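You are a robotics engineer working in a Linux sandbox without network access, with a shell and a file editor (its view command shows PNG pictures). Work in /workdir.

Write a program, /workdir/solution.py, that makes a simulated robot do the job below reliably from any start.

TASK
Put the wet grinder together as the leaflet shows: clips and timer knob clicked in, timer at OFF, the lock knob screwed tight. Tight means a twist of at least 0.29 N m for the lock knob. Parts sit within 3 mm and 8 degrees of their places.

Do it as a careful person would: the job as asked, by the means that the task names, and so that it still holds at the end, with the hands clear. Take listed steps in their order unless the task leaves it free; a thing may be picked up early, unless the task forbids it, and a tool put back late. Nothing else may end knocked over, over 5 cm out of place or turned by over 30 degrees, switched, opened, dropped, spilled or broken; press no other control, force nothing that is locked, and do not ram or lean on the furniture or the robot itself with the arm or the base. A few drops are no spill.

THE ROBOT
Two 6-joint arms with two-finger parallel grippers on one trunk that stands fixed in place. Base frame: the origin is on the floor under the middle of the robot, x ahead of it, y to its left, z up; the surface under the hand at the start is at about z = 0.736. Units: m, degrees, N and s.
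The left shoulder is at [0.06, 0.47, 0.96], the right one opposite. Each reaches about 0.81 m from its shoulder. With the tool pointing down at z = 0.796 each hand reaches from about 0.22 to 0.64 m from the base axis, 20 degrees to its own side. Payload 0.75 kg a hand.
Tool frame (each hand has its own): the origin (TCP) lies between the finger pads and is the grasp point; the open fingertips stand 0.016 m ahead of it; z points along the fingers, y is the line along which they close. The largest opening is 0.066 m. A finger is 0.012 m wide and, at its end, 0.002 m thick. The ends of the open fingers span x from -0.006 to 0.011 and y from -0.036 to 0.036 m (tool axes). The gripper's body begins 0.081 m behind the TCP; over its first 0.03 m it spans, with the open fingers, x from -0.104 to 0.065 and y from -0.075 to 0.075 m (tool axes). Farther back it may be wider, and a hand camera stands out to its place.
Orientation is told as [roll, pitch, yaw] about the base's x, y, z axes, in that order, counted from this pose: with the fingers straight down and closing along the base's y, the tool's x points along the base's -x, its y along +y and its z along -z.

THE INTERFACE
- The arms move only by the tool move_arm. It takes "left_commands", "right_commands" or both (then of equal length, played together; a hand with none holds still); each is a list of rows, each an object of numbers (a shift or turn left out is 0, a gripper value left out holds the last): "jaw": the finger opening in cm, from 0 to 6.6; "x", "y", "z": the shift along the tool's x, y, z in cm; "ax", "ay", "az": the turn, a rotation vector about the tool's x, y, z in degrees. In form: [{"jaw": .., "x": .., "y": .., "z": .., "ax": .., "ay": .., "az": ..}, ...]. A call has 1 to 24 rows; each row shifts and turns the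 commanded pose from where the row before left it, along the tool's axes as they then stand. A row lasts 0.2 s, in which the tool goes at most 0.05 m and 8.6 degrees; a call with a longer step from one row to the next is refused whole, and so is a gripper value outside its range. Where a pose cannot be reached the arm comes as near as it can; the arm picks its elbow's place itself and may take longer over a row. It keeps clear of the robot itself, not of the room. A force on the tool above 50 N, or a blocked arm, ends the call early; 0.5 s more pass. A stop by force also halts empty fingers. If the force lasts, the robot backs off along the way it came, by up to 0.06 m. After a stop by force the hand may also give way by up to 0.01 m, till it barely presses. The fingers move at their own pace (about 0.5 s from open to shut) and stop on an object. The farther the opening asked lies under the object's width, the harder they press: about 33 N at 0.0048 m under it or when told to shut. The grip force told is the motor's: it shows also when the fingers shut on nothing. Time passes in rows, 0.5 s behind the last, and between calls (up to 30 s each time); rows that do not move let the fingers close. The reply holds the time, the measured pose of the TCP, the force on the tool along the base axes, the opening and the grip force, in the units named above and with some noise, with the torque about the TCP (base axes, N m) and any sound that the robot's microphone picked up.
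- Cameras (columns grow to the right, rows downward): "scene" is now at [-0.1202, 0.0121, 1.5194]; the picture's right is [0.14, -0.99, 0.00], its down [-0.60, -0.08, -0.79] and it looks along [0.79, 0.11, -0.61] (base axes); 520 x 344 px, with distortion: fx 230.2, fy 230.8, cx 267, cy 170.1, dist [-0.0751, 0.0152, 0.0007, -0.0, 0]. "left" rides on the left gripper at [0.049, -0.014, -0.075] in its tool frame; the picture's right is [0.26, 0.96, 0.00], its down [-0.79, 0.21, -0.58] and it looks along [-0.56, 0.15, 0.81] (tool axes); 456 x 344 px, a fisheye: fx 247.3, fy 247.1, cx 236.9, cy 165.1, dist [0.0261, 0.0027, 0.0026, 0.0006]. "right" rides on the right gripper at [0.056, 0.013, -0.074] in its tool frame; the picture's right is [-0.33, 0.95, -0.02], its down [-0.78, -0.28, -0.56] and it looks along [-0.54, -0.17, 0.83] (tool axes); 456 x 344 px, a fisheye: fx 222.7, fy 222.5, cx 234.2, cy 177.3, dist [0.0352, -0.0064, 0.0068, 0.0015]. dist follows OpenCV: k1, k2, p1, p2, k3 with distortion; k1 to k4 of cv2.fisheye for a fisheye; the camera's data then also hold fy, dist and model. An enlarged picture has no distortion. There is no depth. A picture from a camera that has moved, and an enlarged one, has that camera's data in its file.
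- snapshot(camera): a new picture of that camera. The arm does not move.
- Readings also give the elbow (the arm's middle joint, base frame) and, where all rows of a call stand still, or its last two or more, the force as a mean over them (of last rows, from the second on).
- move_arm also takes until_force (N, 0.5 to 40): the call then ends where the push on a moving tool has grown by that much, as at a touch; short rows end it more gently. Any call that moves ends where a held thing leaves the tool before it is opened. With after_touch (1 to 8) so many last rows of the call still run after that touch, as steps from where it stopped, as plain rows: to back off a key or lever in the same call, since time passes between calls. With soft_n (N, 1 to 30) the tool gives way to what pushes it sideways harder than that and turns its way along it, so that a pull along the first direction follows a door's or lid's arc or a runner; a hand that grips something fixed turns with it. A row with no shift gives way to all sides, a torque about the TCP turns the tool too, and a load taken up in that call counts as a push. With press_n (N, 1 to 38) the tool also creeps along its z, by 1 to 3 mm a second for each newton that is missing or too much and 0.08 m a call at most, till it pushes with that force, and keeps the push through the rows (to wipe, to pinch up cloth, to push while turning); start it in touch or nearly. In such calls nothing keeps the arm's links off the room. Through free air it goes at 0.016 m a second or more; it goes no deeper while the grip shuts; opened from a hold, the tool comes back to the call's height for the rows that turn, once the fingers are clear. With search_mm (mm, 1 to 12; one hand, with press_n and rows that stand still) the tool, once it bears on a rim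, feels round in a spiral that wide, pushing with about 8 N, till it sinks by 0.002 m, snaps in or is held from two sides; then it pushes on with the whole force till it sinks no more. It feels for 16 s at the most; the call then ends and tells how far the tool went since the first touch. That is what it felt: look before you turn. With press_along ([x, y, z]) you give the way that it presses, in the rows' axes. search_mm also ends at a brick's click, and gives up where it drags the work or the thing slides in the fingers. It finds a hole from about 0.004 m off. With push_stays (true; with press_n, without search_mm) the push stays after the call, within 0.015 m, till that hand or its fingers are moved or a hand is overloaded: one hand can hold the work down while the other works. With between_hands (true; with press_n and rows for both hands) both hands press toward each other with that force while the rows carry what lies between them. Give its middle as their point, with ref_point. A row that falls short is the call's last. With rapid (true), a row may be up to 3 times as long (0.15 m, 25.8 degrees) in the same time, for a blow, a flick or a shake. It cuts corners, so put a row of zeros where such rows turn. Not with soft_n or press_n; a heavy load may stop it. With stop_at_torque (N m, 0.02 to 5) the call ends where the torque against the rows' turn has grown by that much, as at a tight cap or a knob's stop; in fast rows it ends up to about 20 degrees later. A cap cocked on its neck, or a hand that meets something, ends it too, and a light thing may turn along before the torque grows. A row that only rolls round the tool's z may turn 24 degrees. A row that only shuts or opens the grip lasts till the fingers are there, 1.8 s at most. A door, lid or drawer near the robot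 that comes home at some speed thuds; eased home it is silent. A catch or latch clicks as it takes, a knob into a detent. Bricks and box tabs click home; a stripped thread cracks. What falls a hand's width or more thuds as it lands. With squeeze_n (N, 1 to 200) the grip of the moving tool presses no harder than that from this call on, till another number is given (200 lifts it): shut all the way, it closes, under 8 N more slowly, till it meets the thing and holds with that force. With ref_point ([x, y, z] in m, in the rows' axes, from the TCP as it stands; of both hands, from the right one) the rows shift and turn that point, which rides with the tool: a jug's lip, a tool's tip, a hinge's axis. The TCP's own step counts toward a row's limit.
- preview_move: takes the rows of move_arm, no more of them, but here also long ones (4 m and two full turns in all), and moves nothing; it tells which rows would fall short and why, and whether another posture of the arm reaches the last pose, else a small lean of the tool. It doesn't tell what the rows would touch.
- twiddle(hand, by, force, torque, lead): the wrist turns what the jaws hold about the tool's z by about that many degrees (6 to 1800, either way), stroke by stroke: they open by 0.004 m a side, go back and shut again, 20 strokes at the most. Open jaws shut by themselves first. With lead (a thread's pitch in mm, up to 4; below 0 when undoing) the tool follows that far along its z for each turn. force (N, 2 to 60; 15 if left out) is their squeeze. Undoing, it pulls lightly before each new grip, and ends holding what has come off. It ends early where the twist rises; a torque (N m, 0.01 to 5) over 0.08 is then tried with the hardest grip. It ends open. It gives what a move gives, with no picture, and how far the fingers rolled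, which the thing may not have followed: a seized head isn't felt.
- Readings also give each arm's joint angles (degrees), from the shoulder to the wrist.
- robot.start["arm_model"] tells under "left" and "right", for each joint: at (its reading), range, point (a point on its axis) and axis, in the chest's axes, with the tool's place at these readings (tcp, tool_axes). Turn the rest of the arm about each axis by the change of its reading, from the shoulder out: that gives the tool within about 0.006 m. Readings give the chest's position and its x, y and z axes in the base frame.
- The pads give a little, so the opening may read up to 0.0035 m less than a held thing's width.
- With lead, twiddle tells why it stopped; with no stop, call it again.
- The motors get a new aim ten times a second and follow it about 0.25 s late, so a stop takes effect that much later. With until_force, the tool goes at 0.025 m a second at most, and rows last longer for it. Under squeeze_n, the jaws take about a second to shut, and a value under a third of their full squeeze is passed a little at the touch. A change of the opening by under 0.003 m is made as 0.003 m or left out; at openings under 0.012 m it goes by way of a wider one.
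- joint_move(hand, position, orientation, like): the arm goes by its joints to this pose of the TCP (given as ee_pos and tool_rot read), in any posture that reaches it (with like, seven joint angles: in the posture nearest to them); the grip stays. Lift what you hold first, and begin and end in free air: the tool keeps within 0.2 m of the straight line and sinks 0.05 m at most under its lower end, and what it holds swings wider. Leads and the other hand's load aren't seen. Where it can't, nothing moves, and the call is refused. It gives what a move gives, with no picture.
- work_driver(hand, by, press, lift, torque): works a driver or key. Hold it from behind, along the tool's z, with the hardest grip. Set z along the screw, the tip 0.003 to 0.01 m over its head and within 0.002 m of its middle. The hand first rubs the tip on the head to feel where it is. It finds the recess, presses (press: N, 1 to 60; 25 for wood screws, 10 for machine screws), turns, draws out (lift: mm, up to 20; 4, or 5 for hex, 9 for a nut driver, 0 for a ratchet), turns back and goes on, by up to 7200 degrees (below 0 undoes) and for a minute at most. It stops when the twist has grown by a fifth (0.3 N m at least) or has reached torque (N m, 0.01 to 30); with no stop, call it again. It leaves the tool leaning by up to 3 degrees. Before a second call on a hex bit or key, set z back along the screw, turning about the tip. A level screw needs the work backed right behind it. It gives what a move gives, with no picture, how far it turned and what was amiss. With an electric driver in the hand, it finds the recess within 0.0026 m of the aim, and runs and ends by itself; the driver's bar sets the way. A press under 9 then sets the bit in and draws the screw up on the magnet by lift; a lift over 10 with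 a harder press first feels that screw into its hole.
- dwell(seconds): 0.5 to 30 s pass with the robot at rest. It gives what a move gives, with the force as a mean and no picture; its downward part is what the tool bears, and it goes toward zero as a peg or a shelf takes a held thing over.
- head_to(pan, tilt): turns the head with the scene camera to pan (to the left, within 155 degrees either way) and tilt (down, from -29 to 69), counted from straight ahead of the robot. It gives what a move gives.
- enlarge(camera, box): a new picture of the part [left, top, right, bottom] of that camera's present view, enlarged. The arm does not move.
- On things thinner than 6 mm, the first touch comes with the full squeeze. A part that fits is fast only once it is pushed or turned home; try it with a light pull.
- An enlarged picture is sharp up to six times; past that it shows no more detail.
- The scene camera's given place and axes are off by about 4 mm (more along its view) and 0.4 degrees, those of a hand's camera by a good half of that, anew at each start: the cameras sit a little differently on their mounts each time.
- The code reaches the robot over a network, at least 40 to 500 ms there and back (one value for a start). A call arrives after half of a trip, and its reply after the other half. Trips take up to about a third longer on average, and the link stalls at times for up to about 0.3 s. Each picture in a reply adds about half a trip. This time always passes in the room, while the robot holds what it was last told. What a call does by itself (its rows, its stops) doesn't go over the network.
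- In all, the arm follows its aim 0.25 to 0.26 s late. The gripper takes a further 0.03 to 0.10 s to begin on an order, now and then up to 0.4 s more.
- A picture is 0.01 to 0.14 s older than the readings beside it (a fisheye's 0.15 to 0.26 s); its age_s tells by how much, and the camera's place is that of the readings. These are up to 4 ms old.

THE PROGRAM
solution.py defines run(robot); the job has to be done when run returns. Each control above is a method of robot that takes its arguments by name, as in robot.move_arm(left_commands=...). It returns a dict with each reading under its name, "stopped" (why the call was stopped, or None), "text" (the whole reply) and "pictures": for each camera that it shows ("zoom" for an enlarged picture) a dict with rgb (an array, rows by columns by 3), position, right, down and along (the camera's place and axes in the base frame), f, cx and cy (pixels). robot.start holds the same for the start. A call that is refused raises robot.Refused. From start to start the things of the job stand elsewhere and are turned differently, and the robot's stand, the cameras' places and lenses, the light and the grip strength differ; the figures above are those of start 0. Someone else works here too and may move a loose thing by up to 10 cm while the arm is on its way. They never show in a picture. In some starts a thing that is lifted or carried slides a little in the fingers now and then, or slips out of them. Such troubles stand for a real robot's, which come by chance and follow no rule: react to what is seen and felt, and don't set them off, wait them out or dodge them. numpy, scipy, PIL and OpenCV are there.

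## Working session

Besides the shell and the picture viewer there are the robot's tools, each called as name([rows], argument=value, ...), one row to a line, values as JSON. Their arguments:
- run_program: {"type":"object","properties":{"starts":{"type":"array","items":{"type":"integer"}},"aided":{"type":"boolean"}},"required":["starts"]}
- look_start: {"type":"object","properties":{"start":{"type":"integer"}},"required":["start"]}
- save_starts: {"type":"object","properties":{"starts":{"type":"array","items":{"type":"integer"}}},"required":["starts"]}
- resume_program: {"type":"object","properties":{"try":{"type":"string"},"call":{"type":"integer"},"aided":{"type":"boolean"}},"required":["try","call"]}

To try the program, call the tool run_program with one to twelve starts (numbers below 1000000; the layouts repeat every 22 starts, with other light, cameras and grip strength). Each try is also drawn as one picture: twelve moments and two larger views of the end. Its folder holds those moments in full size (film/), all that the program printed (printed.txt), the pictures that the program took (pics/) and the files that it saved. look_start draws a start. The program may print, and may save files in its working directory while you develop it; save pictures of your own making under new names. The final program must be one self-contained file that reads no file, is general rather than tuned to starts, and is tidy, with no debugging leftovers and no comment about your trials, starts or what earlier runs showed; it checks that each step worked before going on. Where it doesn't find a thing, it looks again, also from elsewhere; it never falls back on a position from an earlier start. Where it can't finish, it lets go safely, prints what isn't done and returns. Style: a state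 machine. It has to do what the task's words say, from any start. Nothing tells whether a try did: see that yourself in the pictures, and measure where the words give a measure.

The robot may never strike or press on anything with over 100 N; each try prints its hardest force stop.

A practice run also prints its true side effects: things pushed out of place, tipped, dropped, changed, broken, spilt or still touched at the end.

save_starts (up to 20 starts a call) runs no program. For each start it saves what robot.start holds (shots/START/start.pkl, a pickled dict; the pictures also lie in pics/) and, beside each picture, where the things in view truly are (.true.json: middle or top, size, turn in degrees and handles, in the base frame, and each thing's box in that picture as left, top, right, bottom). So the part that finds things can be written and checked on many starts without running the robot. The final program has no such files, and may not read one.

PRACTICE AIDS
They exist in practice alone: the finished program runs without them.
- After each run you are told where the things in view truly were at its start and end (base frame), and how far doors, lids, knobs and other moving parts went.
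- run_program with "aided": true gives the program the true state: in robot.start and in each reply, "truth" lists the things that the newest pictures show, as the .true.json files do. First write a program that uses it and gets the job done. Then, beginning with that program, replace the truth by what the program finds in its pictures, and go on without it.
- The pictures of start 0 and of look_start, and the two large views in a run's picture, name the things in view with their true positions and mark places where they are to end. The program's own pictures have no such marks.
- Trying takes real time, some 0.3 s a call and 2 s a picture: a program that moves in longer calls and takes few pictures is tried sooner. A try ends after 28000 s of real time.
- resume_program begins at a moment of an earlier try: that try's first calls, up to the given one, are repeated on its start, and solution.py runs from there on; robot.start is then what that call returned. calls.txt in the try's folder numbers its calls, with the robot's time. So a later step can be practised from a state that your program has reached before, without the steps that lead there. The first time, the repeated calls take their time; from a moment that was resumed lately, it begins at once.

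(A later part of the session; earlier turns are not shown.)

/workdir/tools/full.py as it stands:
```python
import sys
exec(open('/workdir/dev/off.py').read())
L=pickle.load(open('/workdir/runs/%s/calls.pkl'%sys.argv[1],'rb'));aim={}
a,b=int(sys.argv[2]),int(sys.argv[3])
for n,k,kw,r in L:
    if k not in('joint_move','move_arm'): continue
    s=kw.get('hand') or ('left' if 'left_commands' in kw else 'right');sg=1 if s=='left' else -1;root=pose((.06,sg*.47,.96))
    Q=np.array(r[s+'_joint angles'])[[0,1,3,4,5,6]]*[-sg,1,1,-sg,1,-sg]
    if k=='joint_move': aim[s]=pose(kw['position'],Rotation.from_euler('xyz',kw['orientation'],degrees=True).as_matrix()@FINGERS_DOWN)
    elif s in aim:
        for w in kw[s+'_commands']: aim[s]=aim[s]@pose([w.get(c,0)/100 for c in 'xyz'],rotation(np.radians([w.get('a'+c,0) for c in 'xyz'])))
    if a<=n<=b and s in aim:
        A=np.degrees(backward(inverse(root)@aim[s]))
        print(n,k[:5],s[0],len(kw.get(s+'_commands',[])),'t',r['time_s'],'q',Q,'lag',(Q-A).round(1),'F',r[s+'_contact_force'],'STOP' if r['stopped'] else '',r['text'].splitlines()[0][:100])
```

```bash
cd /workdir && cat src/50_scene.py
```

```text
# ---------------------------------------------------------------- finding things

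CELL = 4 * MM
GRID = np.stack(np.meshgrid(np.arange(0.18, 0.92, CELL), np.arange(-0.64, 0.64, CELL), 0.0, indexing="ij"), -1)[:, :, 0]
CUBE = np.array([(x, y, z) for x in (-1, 1) for y in (-1, 1) for z in (-1, 1)])


class Palette:
    """Sorts colours by their log ratios of red and of blue to green."""
    NAMES = ("wood", "table", "grey", "yellow", "red", "blue", "green")

    def __init__(self):
        self.centres = np.array([(0.23, -0.45), (-0.16, -0.16), (0.03, -0.08), (0.27, -1.15), (0.85, -0.25),
                                 (-0.42, 0.38), (-0.46, -0.55)])
        self.widths = np.array([(0.07, 0.1), (0.06, 0.08), (0.06, 0.08), (0.1, 0.3), (0.25, 0.3), (0.2, 0.2), (0.15, 0.15)])
        self.wood_light = 165.0

    def classify(self, rgb):
        tone = np.log(rgb + 5)
        hue = tone[..., [0, 2]] - tone[..., 1:2]
        odds = np.exp(-0.5 * (((hue[..., None, :] - self.centres) / self.widths) ** 2).sum(-1)) / self.widths.prod(1)
        return hue, odds / (odds.sum(-1, keepdims=True) + 1e-9)

    def adapt(self, rgb):
        """Takes on the light and the colour cast of a picture of the table."""
        rgb = rgb[rgb.max(-1) > 70]
        for _ in range(3):
            hue, shares = self.classify(rgb)
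            for k in range(3):
                self.centres[k] = np.average(hue, axis=0, weights=shares[:, k] + 1e-9)
        self.wood_light = np.average(rgb.max(-1), weights=shares[:, 0] + 1e-9)

    def share(self, colour, rgb):
        shares = self.classify(rgb)[1]
        low, high = {"dark": (-1, 0.55), "grey": (0.2, 1.1), "white": (0.62, 9)}.get(colour, (None, None))
        if low is None:
            return shares[..., self.NAMES.index(colour)]
        light = rgb.max(-1) / self.wood_light
        return shares[..., 2] * np.clip(0.5 + 4 * np.minimum(light - low, high - light), 0, 1)


class Eye:
    """A camera that takes whole and enlarged pictures."""

    def __init__(self, robot, name, camera):
        self.robot, self.name, self.camera = robot, name, camera
        self.lens = View(robot.start["pictures"][name], camera)
        self.palette = Palette()

    def whole(self):
        return View(self.robot.snapshot(camera=self.name)["pictures"][self.name], self.camera)

    def zoom(self, points):
        uv = self.lens.project(points)
        low = np.clip(uv.min(0), 0, self.lens.size - 30)
        high = np.clip(uv.max(0), low + 30, self.lens.size)
        reply = self.robot.enlarge(camera=self.name, box=np.r_[low, high].tolist())
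        return View(reply["pictures"]["zoom"], self.camera)

    def close_up(self, point, radius):
        return self.zoom(point + radius * (CUBE * [1, 1, 0]) @ self.camera.world[:3, :3].T)


class Scene:
    """Where the table, the boards and the parts are."""

    def __init__(self, robot, belief, arms):
        self.robot, self.belief, self.arms = robot, belief, arms
        self.parts = [Part(kind) for kind in catalogue() for _ in range(max(1, len(kind.seats)))]
        self.base, self.drum, self.cradle = (self.named(name)[0] for name in ("base", "drum", "cradle"))
        self.table = Body(Shape(box(100, 1200, -900, 900, -200, 0, drawn=False)))
        belief.put(self.table, None, pose((0, 0, 0.74)), spread((0, 0, 8), 0))
        self.deck = Body(DECK)
        self.boards = []
        self.helper = None  # the arm that holds the work down while the other works
        self.sides = {arm: self.table.at + (0.57, arm.sign * 0.29, 0) for arm in arms}
        self.front = None  # the table's near edge, as a line that gives x for y
        self.palette = Palette()
        self.head = Eye(robot, "scene", Frame())
        self.eyes = {arm: Eye(robot, arm.side, arm.camera) for arm in arms}

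    def named(self, name):
        return [part for part in self.parts if part.name == name]

    def known(self, *without):
        return [part for part in self.parts if part.found and part not in without]

    def screens(self):
        """All that can stand in the way of a look."""
        return self.known() + [body for arm in self.arms for body in arm.fingers]

    def obstacles(self, *without):
        hand = [self.helper.palm, *self.helper.fingers] if self.helper else []
        return self.known(*without) + self.boards + [self.table, self.deck] + hand

    def in_drum(self, point):
        return self.drum.done and np.linalg.norm((point - self.drum.at) * FLAT) < 0.09

    def supports(self, part):
        """What the part can lie on, from the table up, each with its height."""
        tops = [(self.table, 0)] + [(board, BOARD) for board in self.boards]
        tops += [(body, TOPS[body.name]) for body in self.known(part) if body.name in TOPS]
        return sorted(((body, body.point(top * MM * UP)[2]) for body, top in tops), key=lambda support: support[1])

    def ground(self, points, part=None, brink=3 * MM):
        """The points let down onto what is under them, or onto a board whose edge is nearer than the brink."""
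        points = np.array(points, float)
        for body, height in self.supports(part):
            margin = brink if body in self.boards else 3 * MM
            points[body.distance(points * FLAT + (height - 4 * MM) * UP, margin + MM) < margin, 2] = height
        return points

    def grounded(self, part, T, eye):
        """A pose moved along the line of sight onto the highest support that is then under it."""
        middle, bottom = apply(T, part.shape.middle), apply(T, part.cloud())[:, 2].min()
        for _, height in self.supports(part)[::-1]:
            shift = (middle - eye) * (height - bottom) / (middle - eye)[2]
            if abs(self.ground([middle + shift], part, min(part.shape.half[:2].min(), 0.02))[0, 2] - height) < MM:
                break
        return shifted(T, shift)

    # the table and the boards

    def overview(self):
        return self.head.zoom(GRID[[0, -1]][:, [0, 160, -1]].reshape(-1, 3) + (self.table.at[2] + 0.02) * UP)

    def survey(self):
        self.robot.head_to(pan=0, tilt=47)
        told = camera_pose(self.robot.snapshot(camera="scene")["pictures"]["scene"])
        self.belief.put(self.head.camera, None, told, spread(5, 0.4))
        wide = self.overview()
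        self.palette.adapt(sample(wide.rgb, wide.project(self.ground(GRID[30:140, 40:-40]))))
        self.map_table(wide)
        self.search(self.head, wide, self.parts)
        self.map_table(wide)

    def map_table(self, view):
        level = GRID + self.table.at[2] * UP
        rgb = sample(view.rgb, view.project(level))
        green = self.palette.share("table", rgb) > 0.5
        green &= rgb[..., 1] > 0.62 * np.median(rgb[green, 1])
        green = cv2.morphologyEx(green.astype(np.uint8), cv2.MORPH_OPEN, np.ones((2, 7)))
        self.table_area = cv2.fillConvexPoly(0 * green, cv2.convexHull(cv2.findNonZero(green)), 1) > 0
        y, x = GRID[0, 60:-60, 1], GRID[self.table_area.argmax(0)[60:-60], 0, 0]
        self.front = np.polyfit(y, x, 1)

        wood = self.palette.share("wood", sample(view.rgb, view.project(level + BOARD * MM * UP))) > 0.5
        wood[wood] = view.unhidden(level[wood] + BOARD * MM * UP, [self.base] * self.base.found)
        wood = cv2.morphologyEx((wood & self.table_area).astype(np.uint8), cv2.MORPH_OPEN, np.ones((3, 3)))
        _, patches = cv2.connectedComponents(wood)
        wood &= np.bincount(patches.ravel())[patches] > 24
        self.boards = []
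        for side in (-1, 1):
            cells = GRID[(wood > 0) & (side * (GRID[..., 1] - self.corridor(wood)) > 0)]
            if len(cells) > 300:
                corners = cv2.boxPoints(cv2.minAreaRect(np.float32(cells[:, :2] / MM)))
                shape = Shape(Block([(x, y, z) for x, y in corners for z in (-100, BOARD)], drawn=False))
                self.boards.append(Body(shape, parent=self.table))

    @staticmethod
    def corridor(wood):
        """The y that parts the wood into a left and a right board."""
        y, split = GRID[wood > 0, 1], 0.0
        for _ in range(5):
            if y.min() < split < y.max():
                split = (np.percentile(y[y < split], 90) + np.percentile(y[y > split], 10)) / 2
        return split

    # parts

    def unexplained(self, part, view):
        """The ground's cells, and those in front of which is something unknown and not much larger than the part."""
        ground = self.ground(GRID, part) + 3 * MM * UP
        rgb = sample(view.rgb, view.project(ground))
        strange = self.palette.share("wood", rgb) + self.palette.share("table", rgb) < 0.7
        strange[strange] = view.unhidden(ground[strange], self.screens())
        low = ground[..., 2] < self.table.at[2] + 0.015
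        if part.shape.reach < 0.12:
            large = cv2.blur(np.float32(strange & low), (20, 20)) > 0.85
            strange &= cv2.dilate(np.uint8(large), np.ones((23, 23))) == 0
        return ground, strange & self.table_area & (part.handled | low)

    def candidates(self, part, view):
        """Spots of the ground, best first, over which a patch has the part's colour and size."""
        ground, strange = self.unexplained(part, view)
        share = self.palette.share(part.kind.colour, sample(view.rgb, view.project(ground))) * strange
        width = np.sqrt(part.shape.half[0] * part.shape.half[1]) / CELL
        patch = cv2.GaussianBlur(share, (0, 0), 0.6 * width) - 0.8 * cv2.GaussianBlur(share, (0, 0), 1.5 * width)
        peaks = (patch == cv2.dilate(patch, np.ones((5, 5)))) & (patch > max(0.03, 0.2 * patch.max()))
        spots = ground[peaks][np.argsort(-patch[peaks])[:5]] - 3 * MM * UP
        sight = view.camera.at - spots
        return spots + sight * [1, 1, 0] / sight[:, 2:] * min(part.shape.half.min(), BASE_TOP * MM)

    def guesses(self, part, view, spot):
        """Poses near a spot, best first, in which the part's outline meets edges."""
        pixel, reach, scored = view.pixel_size(spot), part.shape.reach, []
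        blur = float(np.clip(round(0.03 * reach / pixel), 1, 5))
        leans = [np.eye(3)] + [turn(angle * DEG) for turn in (rot_x, rot_y) for angle in (-16, 16) if self.in_drum(spot)]
        for rest in [lean @ rest for lean in leans for rest in part.kind.rests]:
            for yaw in np.arange(0, part.kind.period(rest), 6 if reach > 0.08 else 12):
                part.T = part.resting(spot, rot_z(yaw * DEG) @ rest)
                _, uv, normals = view.outline(part, self.known(), 2 * blur + 1)
                if len(uv) > 10:
                    shift, score = view.best_shift(uv, normals, int((8 * MM + 0.4 * reach) / pixel), blur)
                    moved = view.project(part.middle + np.diag([MM, MM, 0]))
                    by = np.linalg.solve((moved[:2] - moved[2]).T / MM, shift)
                    scored.append((score, shifted(part.T, np.r_[by, 0])))
        best = []
        for score, T in sorted(scored, key=lambda entry: -entry[0]):
            if all(np.linalg.norm(difference(T, other)[3:]) > 40 * DEG for other in best):
                best.append(T)
        return [self.grounded(part, T, view.camera.at) for T in best[:2 + len(leans)]]

    def try_pose(self, part, view, T):
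        """Fits the part from a pose on the ground; gives how well edges and colour bear it out."""
        radius = part.shape.half[:2].min() * 0.8 if part.last_seen and part.shape.reach < 0.08 else 6 * MM
        around = self.ground(apply(T, part.shape.middle) + radius * CUBE, part)[:, 2]
        uneven = np.ptp(around) > MM or self.in_drum(T[:3, 3])
        rise = 6 if uneven else 1.5 if part.name == "stone" else 0.4
        tilt = 10 if uneven and part.last_seen else 0.3
        self.belief.put(part, self.table, inverse(self.table.T) @ T, spread((20, 20, rise), (tilt, tilt, 15)))
        match, = self.belief.fit([(view, part)], self.screens(), (9, 6, 4, 3, 2)[2 * (part.shape.reach < 0.08):])
        fitting = min(self.tinted(part, view) / part.kind.tint, self.apart(part, view) / 0.4)
        hidden = len(view.outline(part)[0]) - match.count
        if part is self.base and not self.stub_shows(view):
            fitting = min(fitting, 0.6)
        refuted = sum(np.linalg.norm(point - part.at) < 6 * MM for point in part.last_seen)
        inside = any(other.distance(part.middle[None], MM)[0] < -2 * MM for other in self.known(part))
        return match.score * match.count / (match.count + 4 + 0.3 * hidden) * min(1.0, fitting) * 0.85 ** refuted * (not inside)

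    def tinted(self, part, view, *also):
        """The share of the part that shows in its colour."""
        rgb = view.colours(part, self.screens())
        return sum(self.palette.share(colour, rgb).sum() for colour in (part.kind.colour, *also)) / (len(rgb) + 1)

    def stub_shows(self, view):
        """Whether the base has its dark timer stub where its pose would put it."""
        inner, outer = (np.median(sample(view.rgb, view.project(self.base.point(MM * (STUB + r * Round.spokes(1, 0.3))))))
                        for r in (4.5, 11))
        return inner < 0.7 * outer

    def apart(self, part, view):
        """The share of the ground around a part that shows bare, as it does not around a picture of the part."""
        ring = self.ground(part.middle + (part.shape.reach + 4 * MM) * Round.spokes(1, 0.15), part)
        ring = ring[view.unhidden(ring + MM * UP, self.screens() + [part])]
        rgb = sample(view.rgb, view.project(ring))
        bare = self.palette.share("wood", rgb) + self.palette.share("table", rgb)
        return np.maximum(bare, ring[:, 2] > self.table.at[2] + 0.02).sum() / (len(ring) + 0.1)

    def trial(self, part, view, T):
        """The score and the pose that a fit from a pose would give."""
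        memory = self.belief.remember()
        result = self.try_pose(part, view, T), view, part.world
        self.belief.recall(memory)
        return result

    @staticmethod
    def rivals(part, view, T):
        """Turned or shifted poses that are easily mistaken for a given one."""
        angles = [a for a in (-12, 12, 90, 180, 270) if abs(a) < part.kind.period(np.eye(3))]
        pivots = [apply(T, part.shape.middle), T[:3, 3]][:1 + (np.linalg.norm(part.shape.middle[:2]) > MM)]
        aside = 0.1 * part.shape.reach * unit((T[:3, 3] - view.camera.at) * FLAT)
        return [about(pivot, rot_z(a * DEG)) @ T for pivot in pivots for a in angles] + [shifted(T, s * aside) for s in (-1, 1)]

    def search(self, eye, wide, wanted):
        """Looks for those of the wanted parts that are missing."""
        ground = self.ground(GRID[self.table_area][::3])
        self.palette = eye.palette = Palette()
        self.palette.adapt(sample(wide.rgb, wide.project(ground[wide.shows(wide.project(ground))])))
        views = []
        for part in sorted((p for p in wanted if not p.found), key=lambda p: -p.shape.reach):
            part.found = bool(part.lost_at_seat and self.in_seat(part, eye) or self.on_ground(part, eye, wide, views))

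    def on_ground(self, part, eye, wide, views):
        """Whether a missing part shows lying somewhere. The close-ups that this takes are added to the views."""
        best, reach = (0, None, None), part.shape.reach
        for spot in self.candidates(part, wide):
            middle = spot + part.shape.half[2] * UP
            radius = max(1.15 * reach, reach + 0.02, 0.15 * np.linalg.norm(middle - eye.camera.at))
            view = next((v for v, r in views if r < 1.4 * radius
                         and v.shows(v.project(middle), 1.1 * reach / v.pixel_size(middle))), None)
            if view is None:
                view = eye.close_up(middle, radius)
                views.append((view, radius))
            part.parent, part.scale = None, self.belief.scale
            best = max([best] + [self.trial(part, view, T) for T in self.guesses(part, view, spot)], key=first)
            if best[0] > 0.55:
                break
        before = 0.25
        while best[0] > before + 0.03:
            before, view, T = best
            best = max([best] + [self.trial(part, view, rival) for rival in self.rivals(part, view, T)], key=first)
        score, view, T = best
        if score > 0.44:
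            self.try_pose(part, view, self.grounded(part, T, view.camera.at))
            self.read_mark(part, view)
        return score > 0.44

    def in_seat(self, part, eye):
        """Whether a part shows in its seat."""
        memory, self.palette = self.belief.remember(), eye.palette
        self.belief.put(part, part.seat.parent, part.seat.T, spread((2, 2, 3), 3))
        if eye.lens.shows(eye.lens.project(part.middle)):
            view = eye.close_up(part.middle, part.shape.reach + 0.04)
            match = self.belief.observe(view, [part], self.screens(), []).get(part)
            note("in seat", part.name, match and match.score, self.tinted(part, view), self.bared(part, view))
            if match and match.score > 0.4 and self.tinted(part, view) > part.kind.tint and self.bared(part, view) < 0.34:
                return True
        self.belief.recall(memory)
        return False

    def bared(self, part, view):
        """How clearly the edges show that the part should hide."""
        others, scores = [body for body in self.screens() if body is not part], []
        for body in self.known(part):
            points, uv, normals = view.outline(body, others)
            scores += list(view.agreement(uv, normals)[part.hides(body.point(points), view.camera.at)]) if len(uv) else []
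        return sum(scores) / (len(scores) + 30)

    def hiding_places(self, part):
        """Where the hands should look for a part that the head does not see."""
        top = self.base.point(BASE_TOP * MM * UP)
        places = part.last_seen[-1:] + part.last_seen[:-1][:1]
        for arm, side in self.sides.items():
            places += [top + (x, arm.sign * 0.06, 0) for x in (0.06, -0.06)] + [side + (x, 0, 0) for x in (0.15, -0.1)]
        return self.ground(places)

    def read_mark(self, part, view):
        """Turns the timer knob round if its white mark shows on the other half of its fin."""
        if part.name == "timer knob":
            points = part.point(np.array([(s * x, y, 24.6) for s in (1, -1) for y in (-1.5, 0, 1.5) for x in range(5, 12)]) * MM)
            if view.unhidden(points, self.screens()).all() and unit(part.local(view.camera.at))[2] > 0.4:
                ahead, behind = sample(view.rgb, view.project(points))[:, 1].reshape(2, 3, -1).mean(2).max(1)
                if behind > 1.3 * ahead:
                    part.T = part.T @ pose(R=rot_z(np.pi))

    # looking from a hand

    def calibrate_camera(self, arm):
        """Finds how the camera sits on its hand from where it shows the fingers."""
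        view = self.eyes[arm].lens
        start = self.belief.sweep(view, arm.fingers, arm.fingers)
        self.belief.fit([(view, finger) for finger in arm.fingers], arm.fingers, (6, 4, 3, 2, 1.5), start)

    def look(self, arm, lead=(), view=None):
        """Updates the belief from a picture of a hand's camera; gives the parts that are not where they were expected."""
        view, self.palette = view or self.eyes[arm].whole(), self.eyes[arm].palette
        groups = [[part for part in lead if (part is arm.held) == held] for held in (False, True)]
        bodies = [self.drum] if arm.held is self.drum else self.known()  # glimpses through the drum's bore mislead
        amiss = self.amiss(view, self.belief.observe(view, bodies, self.screens(), groups))
        for part in set(lead) - set(amiss):
            self.read_mark(part, view)
        return amiss

    def watch(self, arm):
        """Sees from the head where a hand has a part that blocks its own camera's view."""
        view = self.head.close_up(arm.held.at - 0.06 * UP, 0.27)
        self.belief.observe(view, [arm.held, self.base], self.screens() + [arm.palm], [[arm.held]])

    def inspect(self, arm, part, *beside):
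        """Looks at a part that may have been nudged or lie tilted; tells whether it is there."""
        view, memory, results = self.eyes[arm].whole(), self.belief.remember(), []
        for handicap, doubt in ((0, spread((1, 1, 0.2), (0.2, 0.2, 2))), (0.15, spread((5, 5, 3), (12, 12, 8)))):
            self.belief.recall(memory)
            self.belief.loosen(part, doubt)
            there = (self.base if part.done else part) not in self.look(arm, [part, *beside], view)
            score = Match(view, part, self.screens(), 1).score - handicap
            results.append((there and (score > 0.35 or not handicap), score, self.belief.remember()))
            if part.done or score > 0.6:
                break
        there, _, memory = max(results, key=lambda result: result[:2])
        self.belief.recall(memory)
        return there

    def amiss(self, view, matches):
        built = {part: match.count * (match.score - SEEN) for part, match in matches.items() if part.done and part.name != "stone"}
        turned = self.cradle in built and matches[self.cradle].count * (matches[self.cradle].score - 0.42) < -25
        amiss = [self.base] * int(sum(built.values()) < -8 or turned)
        colourless = [part for part in self.named("clip") if part in matches and self.tinted(part, view, "wood") < 0.45]
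        return amiss + [part for part, match in matches.items() if not part.done and (match.score < SEEN or part in colourless)]

    def check_base(self):
        """Looks whether the base has moved, and finds it again if it has."""
        view = self.head.close_up(self.base.middle, 0.3)
        built, memory, fits = [part for part in self.parts if part.done], self.belief.remember(), []
        for shift, turn in ((0.5, 0.3), (15, 4), (45, 10)):
            self.belief.recall(memory)
            self.belief.loosen(self.base, spread((shift, shift, 0), (0, 0, turn)))
            matches = self.belief.observe(view, built, self.screens(), [])
            fits.append((sum(match.count * match.score for match in matches.values()) - shift, self.belief.remember()))
            if self.base in matches and matches[self.base].score > 0.7:
                break
        self.belief.recall(max(fits, key=first)[1])
        if self.cradle in matches:
            self.check_cradle(view)

    def check_cradle(self, view):
        """Finds how far the cradle is turned on the shaft."""
        cradle, screens = self.cradle, self.screens() + [arm.palm for arm in self.arms]
        start, fits = cradle.T, [(0.25, cradle.T)]
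        for angle in range(-90, 90, 3):
            cradle.T = start @ pose(R=rot_z(angle * DEG))
            _, uv, normals = view.outline(cradle, screens)
            fits.append((view.agreement(uv, normals, 1).sum() / (len(uv) + 20) + 0.05 * (angle == 0), cradle.T))
        cradle.T = max(fits, key=first)[1]
        self.belief.loosen(cradle, spread(0, (0, 0, 3 * (cradle.T is not start))))
```

```bash
cd /workdir && python tools/mont.py /tmp/m.jpg 3 1.0 runs/074_start86/v390.jpg runs/074_start86/v411.jpg runs/074_start86/v424.jpg runs/074_start86/v429.jpg runs/074_start86/v434.jpg runs/074_start86/v438.jpg; python tools/full.py 074_start86 409 425; cat src/40_arm.py
```

```text
409 move_ l 3 t 747.4 q [-37.4  35.7  69.7 -26.2  59.9 -32.9] lag [ 0.2 -2.3 -0.9 -1.3 -0.8  0.2] F [18.2, -12.4, 26.5]  time_s: 747.4
410 move_ r 21 t 752.3 q [ 43.7  44.6  42.1   2.4  89.9 133.9] lag [-0.2  0.2  0.5  0.  -0.4 -0. ] F [-4.5, -5.0, 2.1]  time_s: 752.3
412 move_ r 4 t 754.3 q [ 44.   46.4  42.8   1.6  89.  132.7] lag [-0.1  0.3  0.5  0.2 -0.2  0.1] F [-5.4, -6.7, 1.5]  time_s: 754.3
413 move_ r 8 t 756.6 q [ 43.7  46.2  44.3   1.5  88.4 132.8] lag [-0.1  0.   2.2 -0.1 -0.9 -0.4] F [12.3, 11.5, 5.3]  time_s: 756.6
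414 move_ r 2 t 757.6 q [ 43.7  46.2  43.5   1.5  89.  132.9] lag [-0.4 -0.   1.9 -0.1 -0.6 -0.3] F [-20.0, -20.3, -6.2]  time_s: 757.6
415 move_ r 8 t 759.9 q [ 44.1  47.   41.9   1.6  89.7 133.2] lag [-0.   0.7 -0.   0.1  0.2  0.1] F [-16.6, -17.3, -4.0]  time_s: 759.9
416 move_ r 4 t 761.3 q [ 44.1  46.5  45.3   1.8  86.4 133. ] lag [ 0.3 -0.7  0.9  0.3 -0.9 -0.1] F [12.4, 14.2, 14.8]  time_s: 761.3
417 move_ r 2 t 762.3 q [ 44.1  46.1  46.1   1.8  86.2 133. ] lag [ 0.3 -0.4  0.3  0.5 -1.1 -0.1] F [21.6, 23.5, 16.9]  time_s: 762.3
418 move_ r 2 t 763.3 q [ 44.1  45.8  46.8   1.8  85.9 133. ] lag [ 0.3 -1.2 -0.3  0.5 -1.3 -0.1] F [15.7, 17.5, 17.7]  time_s: 763.3
419 move_ r 2 t 764.3 q [ 44.1  45.5  47.3   1.7  85.8 133. ] lag [ 0.3 -1.8 -0.8  0.4 -1.4 -0.1] F [12.4, 13.9, 20.0]  time_s: 764.3
420 move_ r 2 t 765.3 q [ 44.   45.4  47.6   1.7  85.8 133. ] lag [ 0.2 -2.3 -1.3  0.4 -1.4 -0.1] F [23.6, 23.3, 28.5]  time_s: 765.3
421 move_ r 2 t 766.3 q [ 43.7  45.2  48.3   1.2  86.1 133. ] lag [-0.1 -3.  -1.2 -0.1 -1.  -0.1] F [21.5, 19.9, 34.8]  time_s: 766.3
422 move_ r 3 t 767.5 q [ 43.8  45.1  48.1   1.2  86.2 133.1] lag [ 0.   1.6  0.2 -0.   0.   0. ] F [-6.2, -4.7, -1.5]  time_s: 767.5
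423 move_ r 4 t 769.1 q [ 43.8  43.6  42.9   1.2  91.1 133.1] lag [-0.1  2.9 -0.  -0.  -0.  -0. ] F [11.1, 10.5, -2.3]  time_s: 769.1
425 move_ r 19 t 774.2 q [  7.8 -31.9 115.6   1.7  95.5   8.4] lag [ 0.2  0.9  0.5  0.  -0.6  0.4] F [11.0, 3.3, 6.1]  time_s: 774.2


# ---------------------------------------------------------------- the arms

class Trouble(Exception):
    """A step did not work."""


UPPER_ARM = np.array([0.05955, 0, 0.3])
FOREARM, WRIST = 0.3, 0.1997
LOWEST = np.array([-150, -100, 26, -165, 11, -170]) * DEG  # the wrist stays bent: straight, it may flip
HIGHEST = np.array([150, 68, 150, 165, 122, 170]) * DEG
STIFFNESS = np.array([2.6, 4.6, 4.6, 4.6, 4.6, 4.6]) / DEG  # N m per radian
GENTLE = np.array([1.2, 0.65, 1.0, 3.0, 2.0, 3.0]) * DEG  # the joints' steps per row under a heavy load
SLIGHT, LIGHT, HEAVY = 0.05, 0.2, 0.75  # kg
FAR_OUT = 58 * DEG  # beyond this angle the shoulder lifts little more than the arm itself
FINGERS_DOWN = np.diag([-1.0, 1.0, -1.0])


def tool_pose(p, heading, tilt):
    return pose(p, rot_z(heading) @ rot_y(np.pi - tilt))


def forward(q):
    """The tool's pose from the shoulder, and the twists that the joints give it."""
    waist = rot_z(q[0])
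    elbow = waist @ rot_y(q[1]) @ UPPER_ARM
    forearm = waist @ rot_y(q[1] + q[2]) @ rot_z(q[3])
    wrist = elbow + FOREARM * forearm[:, 2]
    R = forearm @ rot_y(q[4]) @ rot_z(q[5])
    p = wrist + WRIST * R[:, 2]
    axes = np.array([UP, waist[:, 1], waist[:, 1], forearm[:, 2], forearm[:, 1], R[:, 2]])
    pivots = np.array([0 * p, 0 * p, elbow, wrist, wrist, wrist])
    return pose(p, R), np.vstack([np.cross(axes, p - pivots).T, axes.T])


def backward(T):
    """Joint angles for any number of tool poses from the shoulder."""
    x, y, z = np.moveaxis(T[..., :3, 3] - WRIST * T[..., :3, 2], -1, 0)
    upper, kink = np.linalg.norm(UPPER_ARM), np.arctan2(UPPER_ARM[0], UPPER_ARM[2])
    bend = np.arccos(np.clip((x * x + y * y + z * z - upper ** 2 - FOREARM ** 2) / (2 * upper * FOREARM), -1, 1))
    q1, q3 = np.arctan2(y, x), bend + kink
    q2 = np.arctan2(np.hypot(x, y), z) - np.arctan2(FOREARM * np.sin(bend), upper + FOREARM * np.cos(bend)) - kink
    c1, s1, c3, s3 = (f(a)[..., None] for a in (q1, q2 + q3) for f in (np.cos, np.sin))
    out, side, up = c1 * T[..., 0, :] + s1 * T[..., 1, :], c1 * T[..., 1, :] - s1 * T[..., 0, :], T[..., 2, :]
    under, along = c3 * out - s3 * up, s3 * out + c3 * up
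    q4, q6 = np.arctan2(side[..., 2], under[..., 2]), np.arctan2(along[..., 1], -along[..., 0])
    return np.stack([q1, q2, q3, q4, np.arccos(np.clip(along[..., 2], -1, 1)), q6], -1)


def leeway(q):
    """How far the nearest joint is from the end of its range."""
    return np.minimum(q - LOWEST, HIGHEST - q).min(-1)


def sag(q, way, load):
    """How far the soft joints come to rest from their aim after moving the given way."""
    weight = 6.1 * np.sin(q[1] + 11.2 * DEG) + 3.7 * np.sin(q[1] + q[2]) + 0.2
    moment = -load * forward(q)[1][2]
    give = np.array([0, 0.175 * weight + 0.15, 0.33, 0, 0.03, 0]) + moment * [0, 2.33, 1.75, 3, 3, 3]
    friction = np.array([0.15, 0.085 * weight + 0.55 + 0.72 * moment[1], 0.43, 0.15, 0.22, 0.22])
    return (give - way * friction) * DEG


def eased(count):
    """Shares of a way for so many rows, slower at both ends."""
    pace = np.minimum(np.minimum(np.arange(count), np.arange(count)[::-1]) + 1, 2.5)
    return np.cumsum(pace) / pace.sum()


class Links(Frame):
    """The arm from shoulder to tool. Its unknowns are the joints' offsets and their give under load."""
    size = 9

    def __init__(self, parent):
        super().__init__(parent=parent)
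        self.errors = np.zeros(self.size)
        self.read(np.zeros(6), 0.0)

    @staticmethod
    def bending(q, load):
        """What each unknown adds to the joint angles."""
        levers = -forward(q)[1][2]
        torque = 9.8 * load * levers + [0, 14, 11, 0, 3.5, 0] * levers - [0, 6, 4, 0, 0, 0]
        return np.c_[np.eye(6), np.diag(torque)[:, [1, 2, 4]]]

    def read(self, q, load):
        self.q, self.effect = q, self.bending(q, load)
        self.nudge(0)

    def basis(self):
        return self.twists

    def nudge(self, change):
        self.errors = self.errors + change
        self.T, twists = forward(self.q + self.effect @ self.errors)
        self.twists = twists @ self.effect


class Arm:
    """One arm: where its hand truly is, and moves that allow for its soft joints."""

    def __init__(self, robot, side, belief):
        self.robot, self.side, self.belief = robot, side, belief
        self.sign = 1 if side == "left" else -1
        self.root = pose((0.06, self.sign * 0.47, 0.96))
        self.shoulder, self.tool, self.hand, self.grip, self.camera = (Frame() for _ in range(5))
        self.links = Links(self.shoulder)
        mount = inverse(self.told_pose(robot.start)) @ camera_pose(robot.start["pictures"][side])
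        belief.put(self.shoulder, None, self.root, spread(2.5, 0.2))
        belief.loosen(self.links, np.array([1.0, 1.0, 1.0, 2.0, 2.0, 2.0, 0.1, 0.1, 0.4]) * DEG)
        belief.put(self.tool, self.links, np.eye(4), spread(1.5, (0.7, 0.7, 2.0)))
        belief.put(self.hand, self.tool, np.eye(4), spread(0.5, 0.12))
        belief.put(self.grip, self.hand, pose(FINGERTIP), spread(0, 0))
        belief.put(self.camera, self.hand, mount, spread(2.3, 0.23))
        self.fingers = [Body(FINGERS[s], parent=self.hand) for s in (-1, 1)]
        self.palm = Body(palm_shape(mount[:3, 3]), parent=self.hand)
        self.held = None
        self.spent = False  # whether the shoulder may be too weak to lift what is held
        self.snapped = False  # whether the last sound of a push fit was that of going home
        self.aim = None  # the pose that the robot was last told, while that is known exactly
        self.bias = np.zeros((3, 6))  # what the joints sag beyond the rule, by their way: none, up, down
        self.take(robot.start)

    # readings

    def told_pose(self, reply):
        R = Rotation.from_euler("xyz", reply[self.side + "_tool_rot"], degrees=True).as_matrix()
        return pose(reply[self.side + "_ee_pos"], R @ FINGERS_DOWN)

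    @property
    def load(self):
        return self.held.mass if self.held else 0.0

    @property
    def stretched(self):
        """Below this angle of the elbow, it strains the arm when shoulder and elbow work against each other."""
        return (55 + 12 * self.load if self.load > LIGHT else 52) * DEG

    def take(self, reply):
        q = np.radians(reply[self.side + "_joint angles"])[[0, 1, 3, 4, 5, 6]]
        q[[0, 3, 5]] *= -self.sign
        T, twists = forward(q)
        scaled = twists / spread(1, 1)[:, None]
        miss = difference(self.told_pose(reply), self.root @ T) / spread(1, 1)
        self.q = q + np.linalg.solve(scaled.T @ scaled + np.eye(6) / DEG ** 2, scaled.T @ miss)
        keep = np.exp(-np.abs(self.q - self.links.q).max() / (15 * DEG))
        self.links.read(self.q, self.load)
        self.hand.T = nudged(np.eye(4), keep * difference(self.hand.T, np.eye(4)))
        self.belief.loosen(self.hand, spread(0.6, 0.15) * (1 + self.load) * np.sqrt(1 - keep ** 2), keep)
        self.reply, self.width = reply, reply[self.side + "_gripper_width"]
        self.force, self.torque = np.array(reply[self.side + "_contact_force"]), np.array(reply[self.side + "_moment"])
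        for finger, s in zip(self.fingers, (-1, 1)):
            finger.T = pose((0, s * self.width / 2, 0))

    def joints(self, poses):
        """The joint readings at which the hand truly has these poses."""
        T = inverse(self.shoulder.T) @ poses @ inverse(self.tool.T @ self.hand.T)
        q = backward(T)
        return q - (self.links.bending(q, self.load) if q.ndim == 1 else self.links.effect) @ self.links.errors

    def pose_at(self, q):
        return self.shoulder.T @ forward(q + self.links.effect @ self.links.errors)[0] @ self.tool.T @ self.hand.T

    def tip(self, T):
        """Where the fingertips are, or what they hold, when the hand has a pose."""
        return apply(T, self.held.seen_from(self.hand)[:3, 3] if self.held else FINGERTIP)

    def leaning(self, point, angle):
        """The turn about a point that leans a hand toward the shoulder."""
        return about(point, rotation(angle * unit(np.cross(point - self.root[:3, 3], UP))))

    def leaned(self, T, elbow=LOWEST[2], shoulder=np.inf):
        """The pose, leaned about its tip as far as the arm's length demands."""
        lean = self.leaning(self.tip(T), 0.3 * DEG)
        for _ in range(100):
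            q = self.joints(T)
            if q[2] > elbow and (q[1] < min(shoulder, HIGHEST[1]) or q[2] > self.stretched):
                break
            T = lean @ T
        return T

    def above(self, T, height):
        """The pose raised, and leaned so far that the shoulder goes up with a stretched elbow; if spent, no higher than it is."""
        shoulder = self.joints(T)[1] - 0.5 * height if height > MM else np.inf
        if self.held and self.spent:
            return self.spared(self.leaned(shifted(T, height * UP), 28 * DEG, max(shoulder, self.q[1])), 5 * height)
        return self.leaned(shifted(T, height * UP), 28 * DEG, shoulder)

    def spared(self, T, more=0.0):
        """The pose, leaned outward a little about a weighty load so that the shoulder need not lift it."""
        lean = self.leaning(self.tip(T), -0.1 * DEG)
        for _ in range(int(10 + 30 * self.load + 10 * more / DEG) * (self.load > LIGHT)):
            q = self.joints(T)
            if q[1] > self.q[1] or q[2] < 28 * DEG:
                break
            T = lean @ T
        return T

    def swayed(self, T, shift):
        """The pose with its tip shifted by the wrist alone."""
        wrist = apply(T, -WRIST * UP)
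        lever = self.tip(T) - wrist
        return about(wrist, rotation(np.cross(lever, shift) / (lever @ lever))) @ T

    # commands

    def jump(self, q):
        """Goes to a posture by a move that tells the robot its aim anew."""
        aim = self.root @ forward(q)[0]
        angles = Rotation.from_matrix(aim[:3, :3] @ FINGERS_DOWN).as_euler("xyz", degrees=True)
        self.aim, like = None, np.degrees(np.insert(q * [-self.sign, 1, 1, -self.sign, 1, -self.sign], 2, 0))
        self.take(self.robot.joint_move(hand=self.side, position=aim[:3, 3].tolist(), orientation=angles.tolist(),
                                        like=like.tolist()))
        self.check_stop()
        self.aim = aim

    def check_stop(self):
        if self.reply["stopped"] or "out of reach" in self.reply["text"]:
            raise Trouble(f"the {self.side} arm was stopped: {self.reply['stopped'] or 'out of reach'}")

    def rows_to(self, aim, least):
        twist = difference(aim, self.aim)
        count = int(max(np.linalg.norm(twist[:3]) / 0.049, np.linalg.norm(twist[3:]) / (8.5 * DEG), least)) + 1
        rows = []
        for _ in range(count):
            step = self.aim[:3, :3].T @ twist.reshape(2, 3).T / count
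            rows.append(dict(zip(("x", "y", "z", "ax", "ay", "az"), np.r_[step[:, 0] * 100, step[:, 1] / DEG].tolist())))
            self.aim = nudged(self.aim, twist / count)
        return rows

    def send(self, rows, **how):
        aim, self.aim = self.aim, None
        for k in range(0, len(rows), 24):
            self.take(self.robot.move_arm(**{self.side + "_commands": rows[k:k + 24]}, **how))
            for sound in re.findall(r"\b(snap|pop)\b", self.reply["text"].partition("heard")[2]):
                self.snapped = sound == "snap"
            self.check_stop()
        self.aim = aim

    def aim_for(self, q, way, force=0.0):
        torque = np.broadcast_to(force, 3) @ forward(q)[1][:3]
        return q - sag(q, way, self.load) - self.bias[way, range(6)] + (torque + 0.16 * way * np.abs(torque)) / STIFFNESS

    def follow(self, postures, force=0.0, jaw=None, jaw_row=0, free=True, gentle=False, **how):
        """Goes through joint postures, one for each row, pushing with a force on top of carrying the load.

        Where the way was free, the miss at its end corrects later moves.
        """
        rows, last, way = [], self.q, np.zeros(6, int)
        if self.aim is None:
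            self.jump(self.aim_for(last, way))
        for q, push in zip(postures, np.broadcast_to(force, (len(postures), 3))):
            slight = max(0.08, 0.1 * np.abs(q - last)[1:3].max() / DEG)
            moving = np.abs(q - last) > np.array([0.03, slight, slight, 0.15, 0.1, 0.2]) * DEG
            least = np.abs((q - last) / GENTLE).max() * (gentle or self.load > (SLIGHT if q[1] > FAR_OUT else HEAVY))
            way, last = np.where(moving, np.sign(q - last).astype(int), way), np.where(moving, q, last)
            if moving[1] != moving[2] and q[2] < self.stretched - 5 * DEG:
                way[1:3] = way[1 + moving[2]]
            rows += self.rows_to(self.root @ forward(self.aim_for(q, way, push))[0], least)
        if jaw is not None:
            rows[jaw_row]["jaw"] = float(np.clip(jaw * 100, 0, 6.6))
        self.send(rows, **how)
        if free:
            miss = self.q - postures[-1]
            self.bias += 0.25 * np.clip(miss, -0.6 * DEG, 0.6 * DEG) * np.where(np.array([0, 1, -1])[:, None] == way, 1, 0.4)
            if abs(miss[1]) > 0.7 * DEG:  # after a stall, the robot may drop its aim without saying so
                self.aim = None
            if self.load < LIGHT and np.linalg.norm(forward(self.q)[1][:3] @ miss) > 35 * MM:
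                self.aim = None
                raise Trouble(f"the {self.side} hand has not got to its goal")

    def line(self, goal, step):
        """Postures along the straight way of the hand to a pose."""
        twist = difference(goal, self.hand.world)
        count = int(max(np.linalg.norm(twist[:3]) / step, np.linalg.norm(twist[3:]) / (6 * DEG)) + 1.9)
        return np.array([self.joints(nudged(self.hand.world, share * twist)) for share in eased(count)])

    def slide(self, goal, step=12 * MM, **how):
        self.trace(self.line(goal, step), **how)

    def trace(self, postures, **how):
        if leeway(postures).min() < -3 * DEG or np.abs(np.diff(np.vstack([self.q, postures]), axis=0)).max() > 1.5:
            raise Trouble(f"the {self.side} arm does not reach that far")
        self.follow(postures, **how)

    def push(self, postures, force, **how):
        """Moves in touch with something; a stop by force or torque only ends the move."""
        try:
            self.trace(postures, force=force, free=False, **how)
        except Trouble as trouble:
            note(str(trouble)[:80])
            if self.aim is not None:
                raise

    def relax(self):
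        self.push(np.array([self.q] * 2), 0)

    def set_jaw(self, width, **how):
        """Moves the fingers alone; what became of that shows in their opening."""
        with contextlib.suppress(Trouble):
            self.send([{"jaw": float(np.clip(width * 100, 0, 6.6))}], **how)

    def cloud(self, width):
        """Points on the hand at an opening, and the room that each needs."""
        points = np.vstack([FINGERS[s].cloud(5 * MM) + [0, s * width / 2, 0] for s in (-1, 1)]
                           + [self.palm.shape.cloud(11 * MM)])
        return points, MM + 0.1 * (FINGERTIP[2] - points[:, 2])
```

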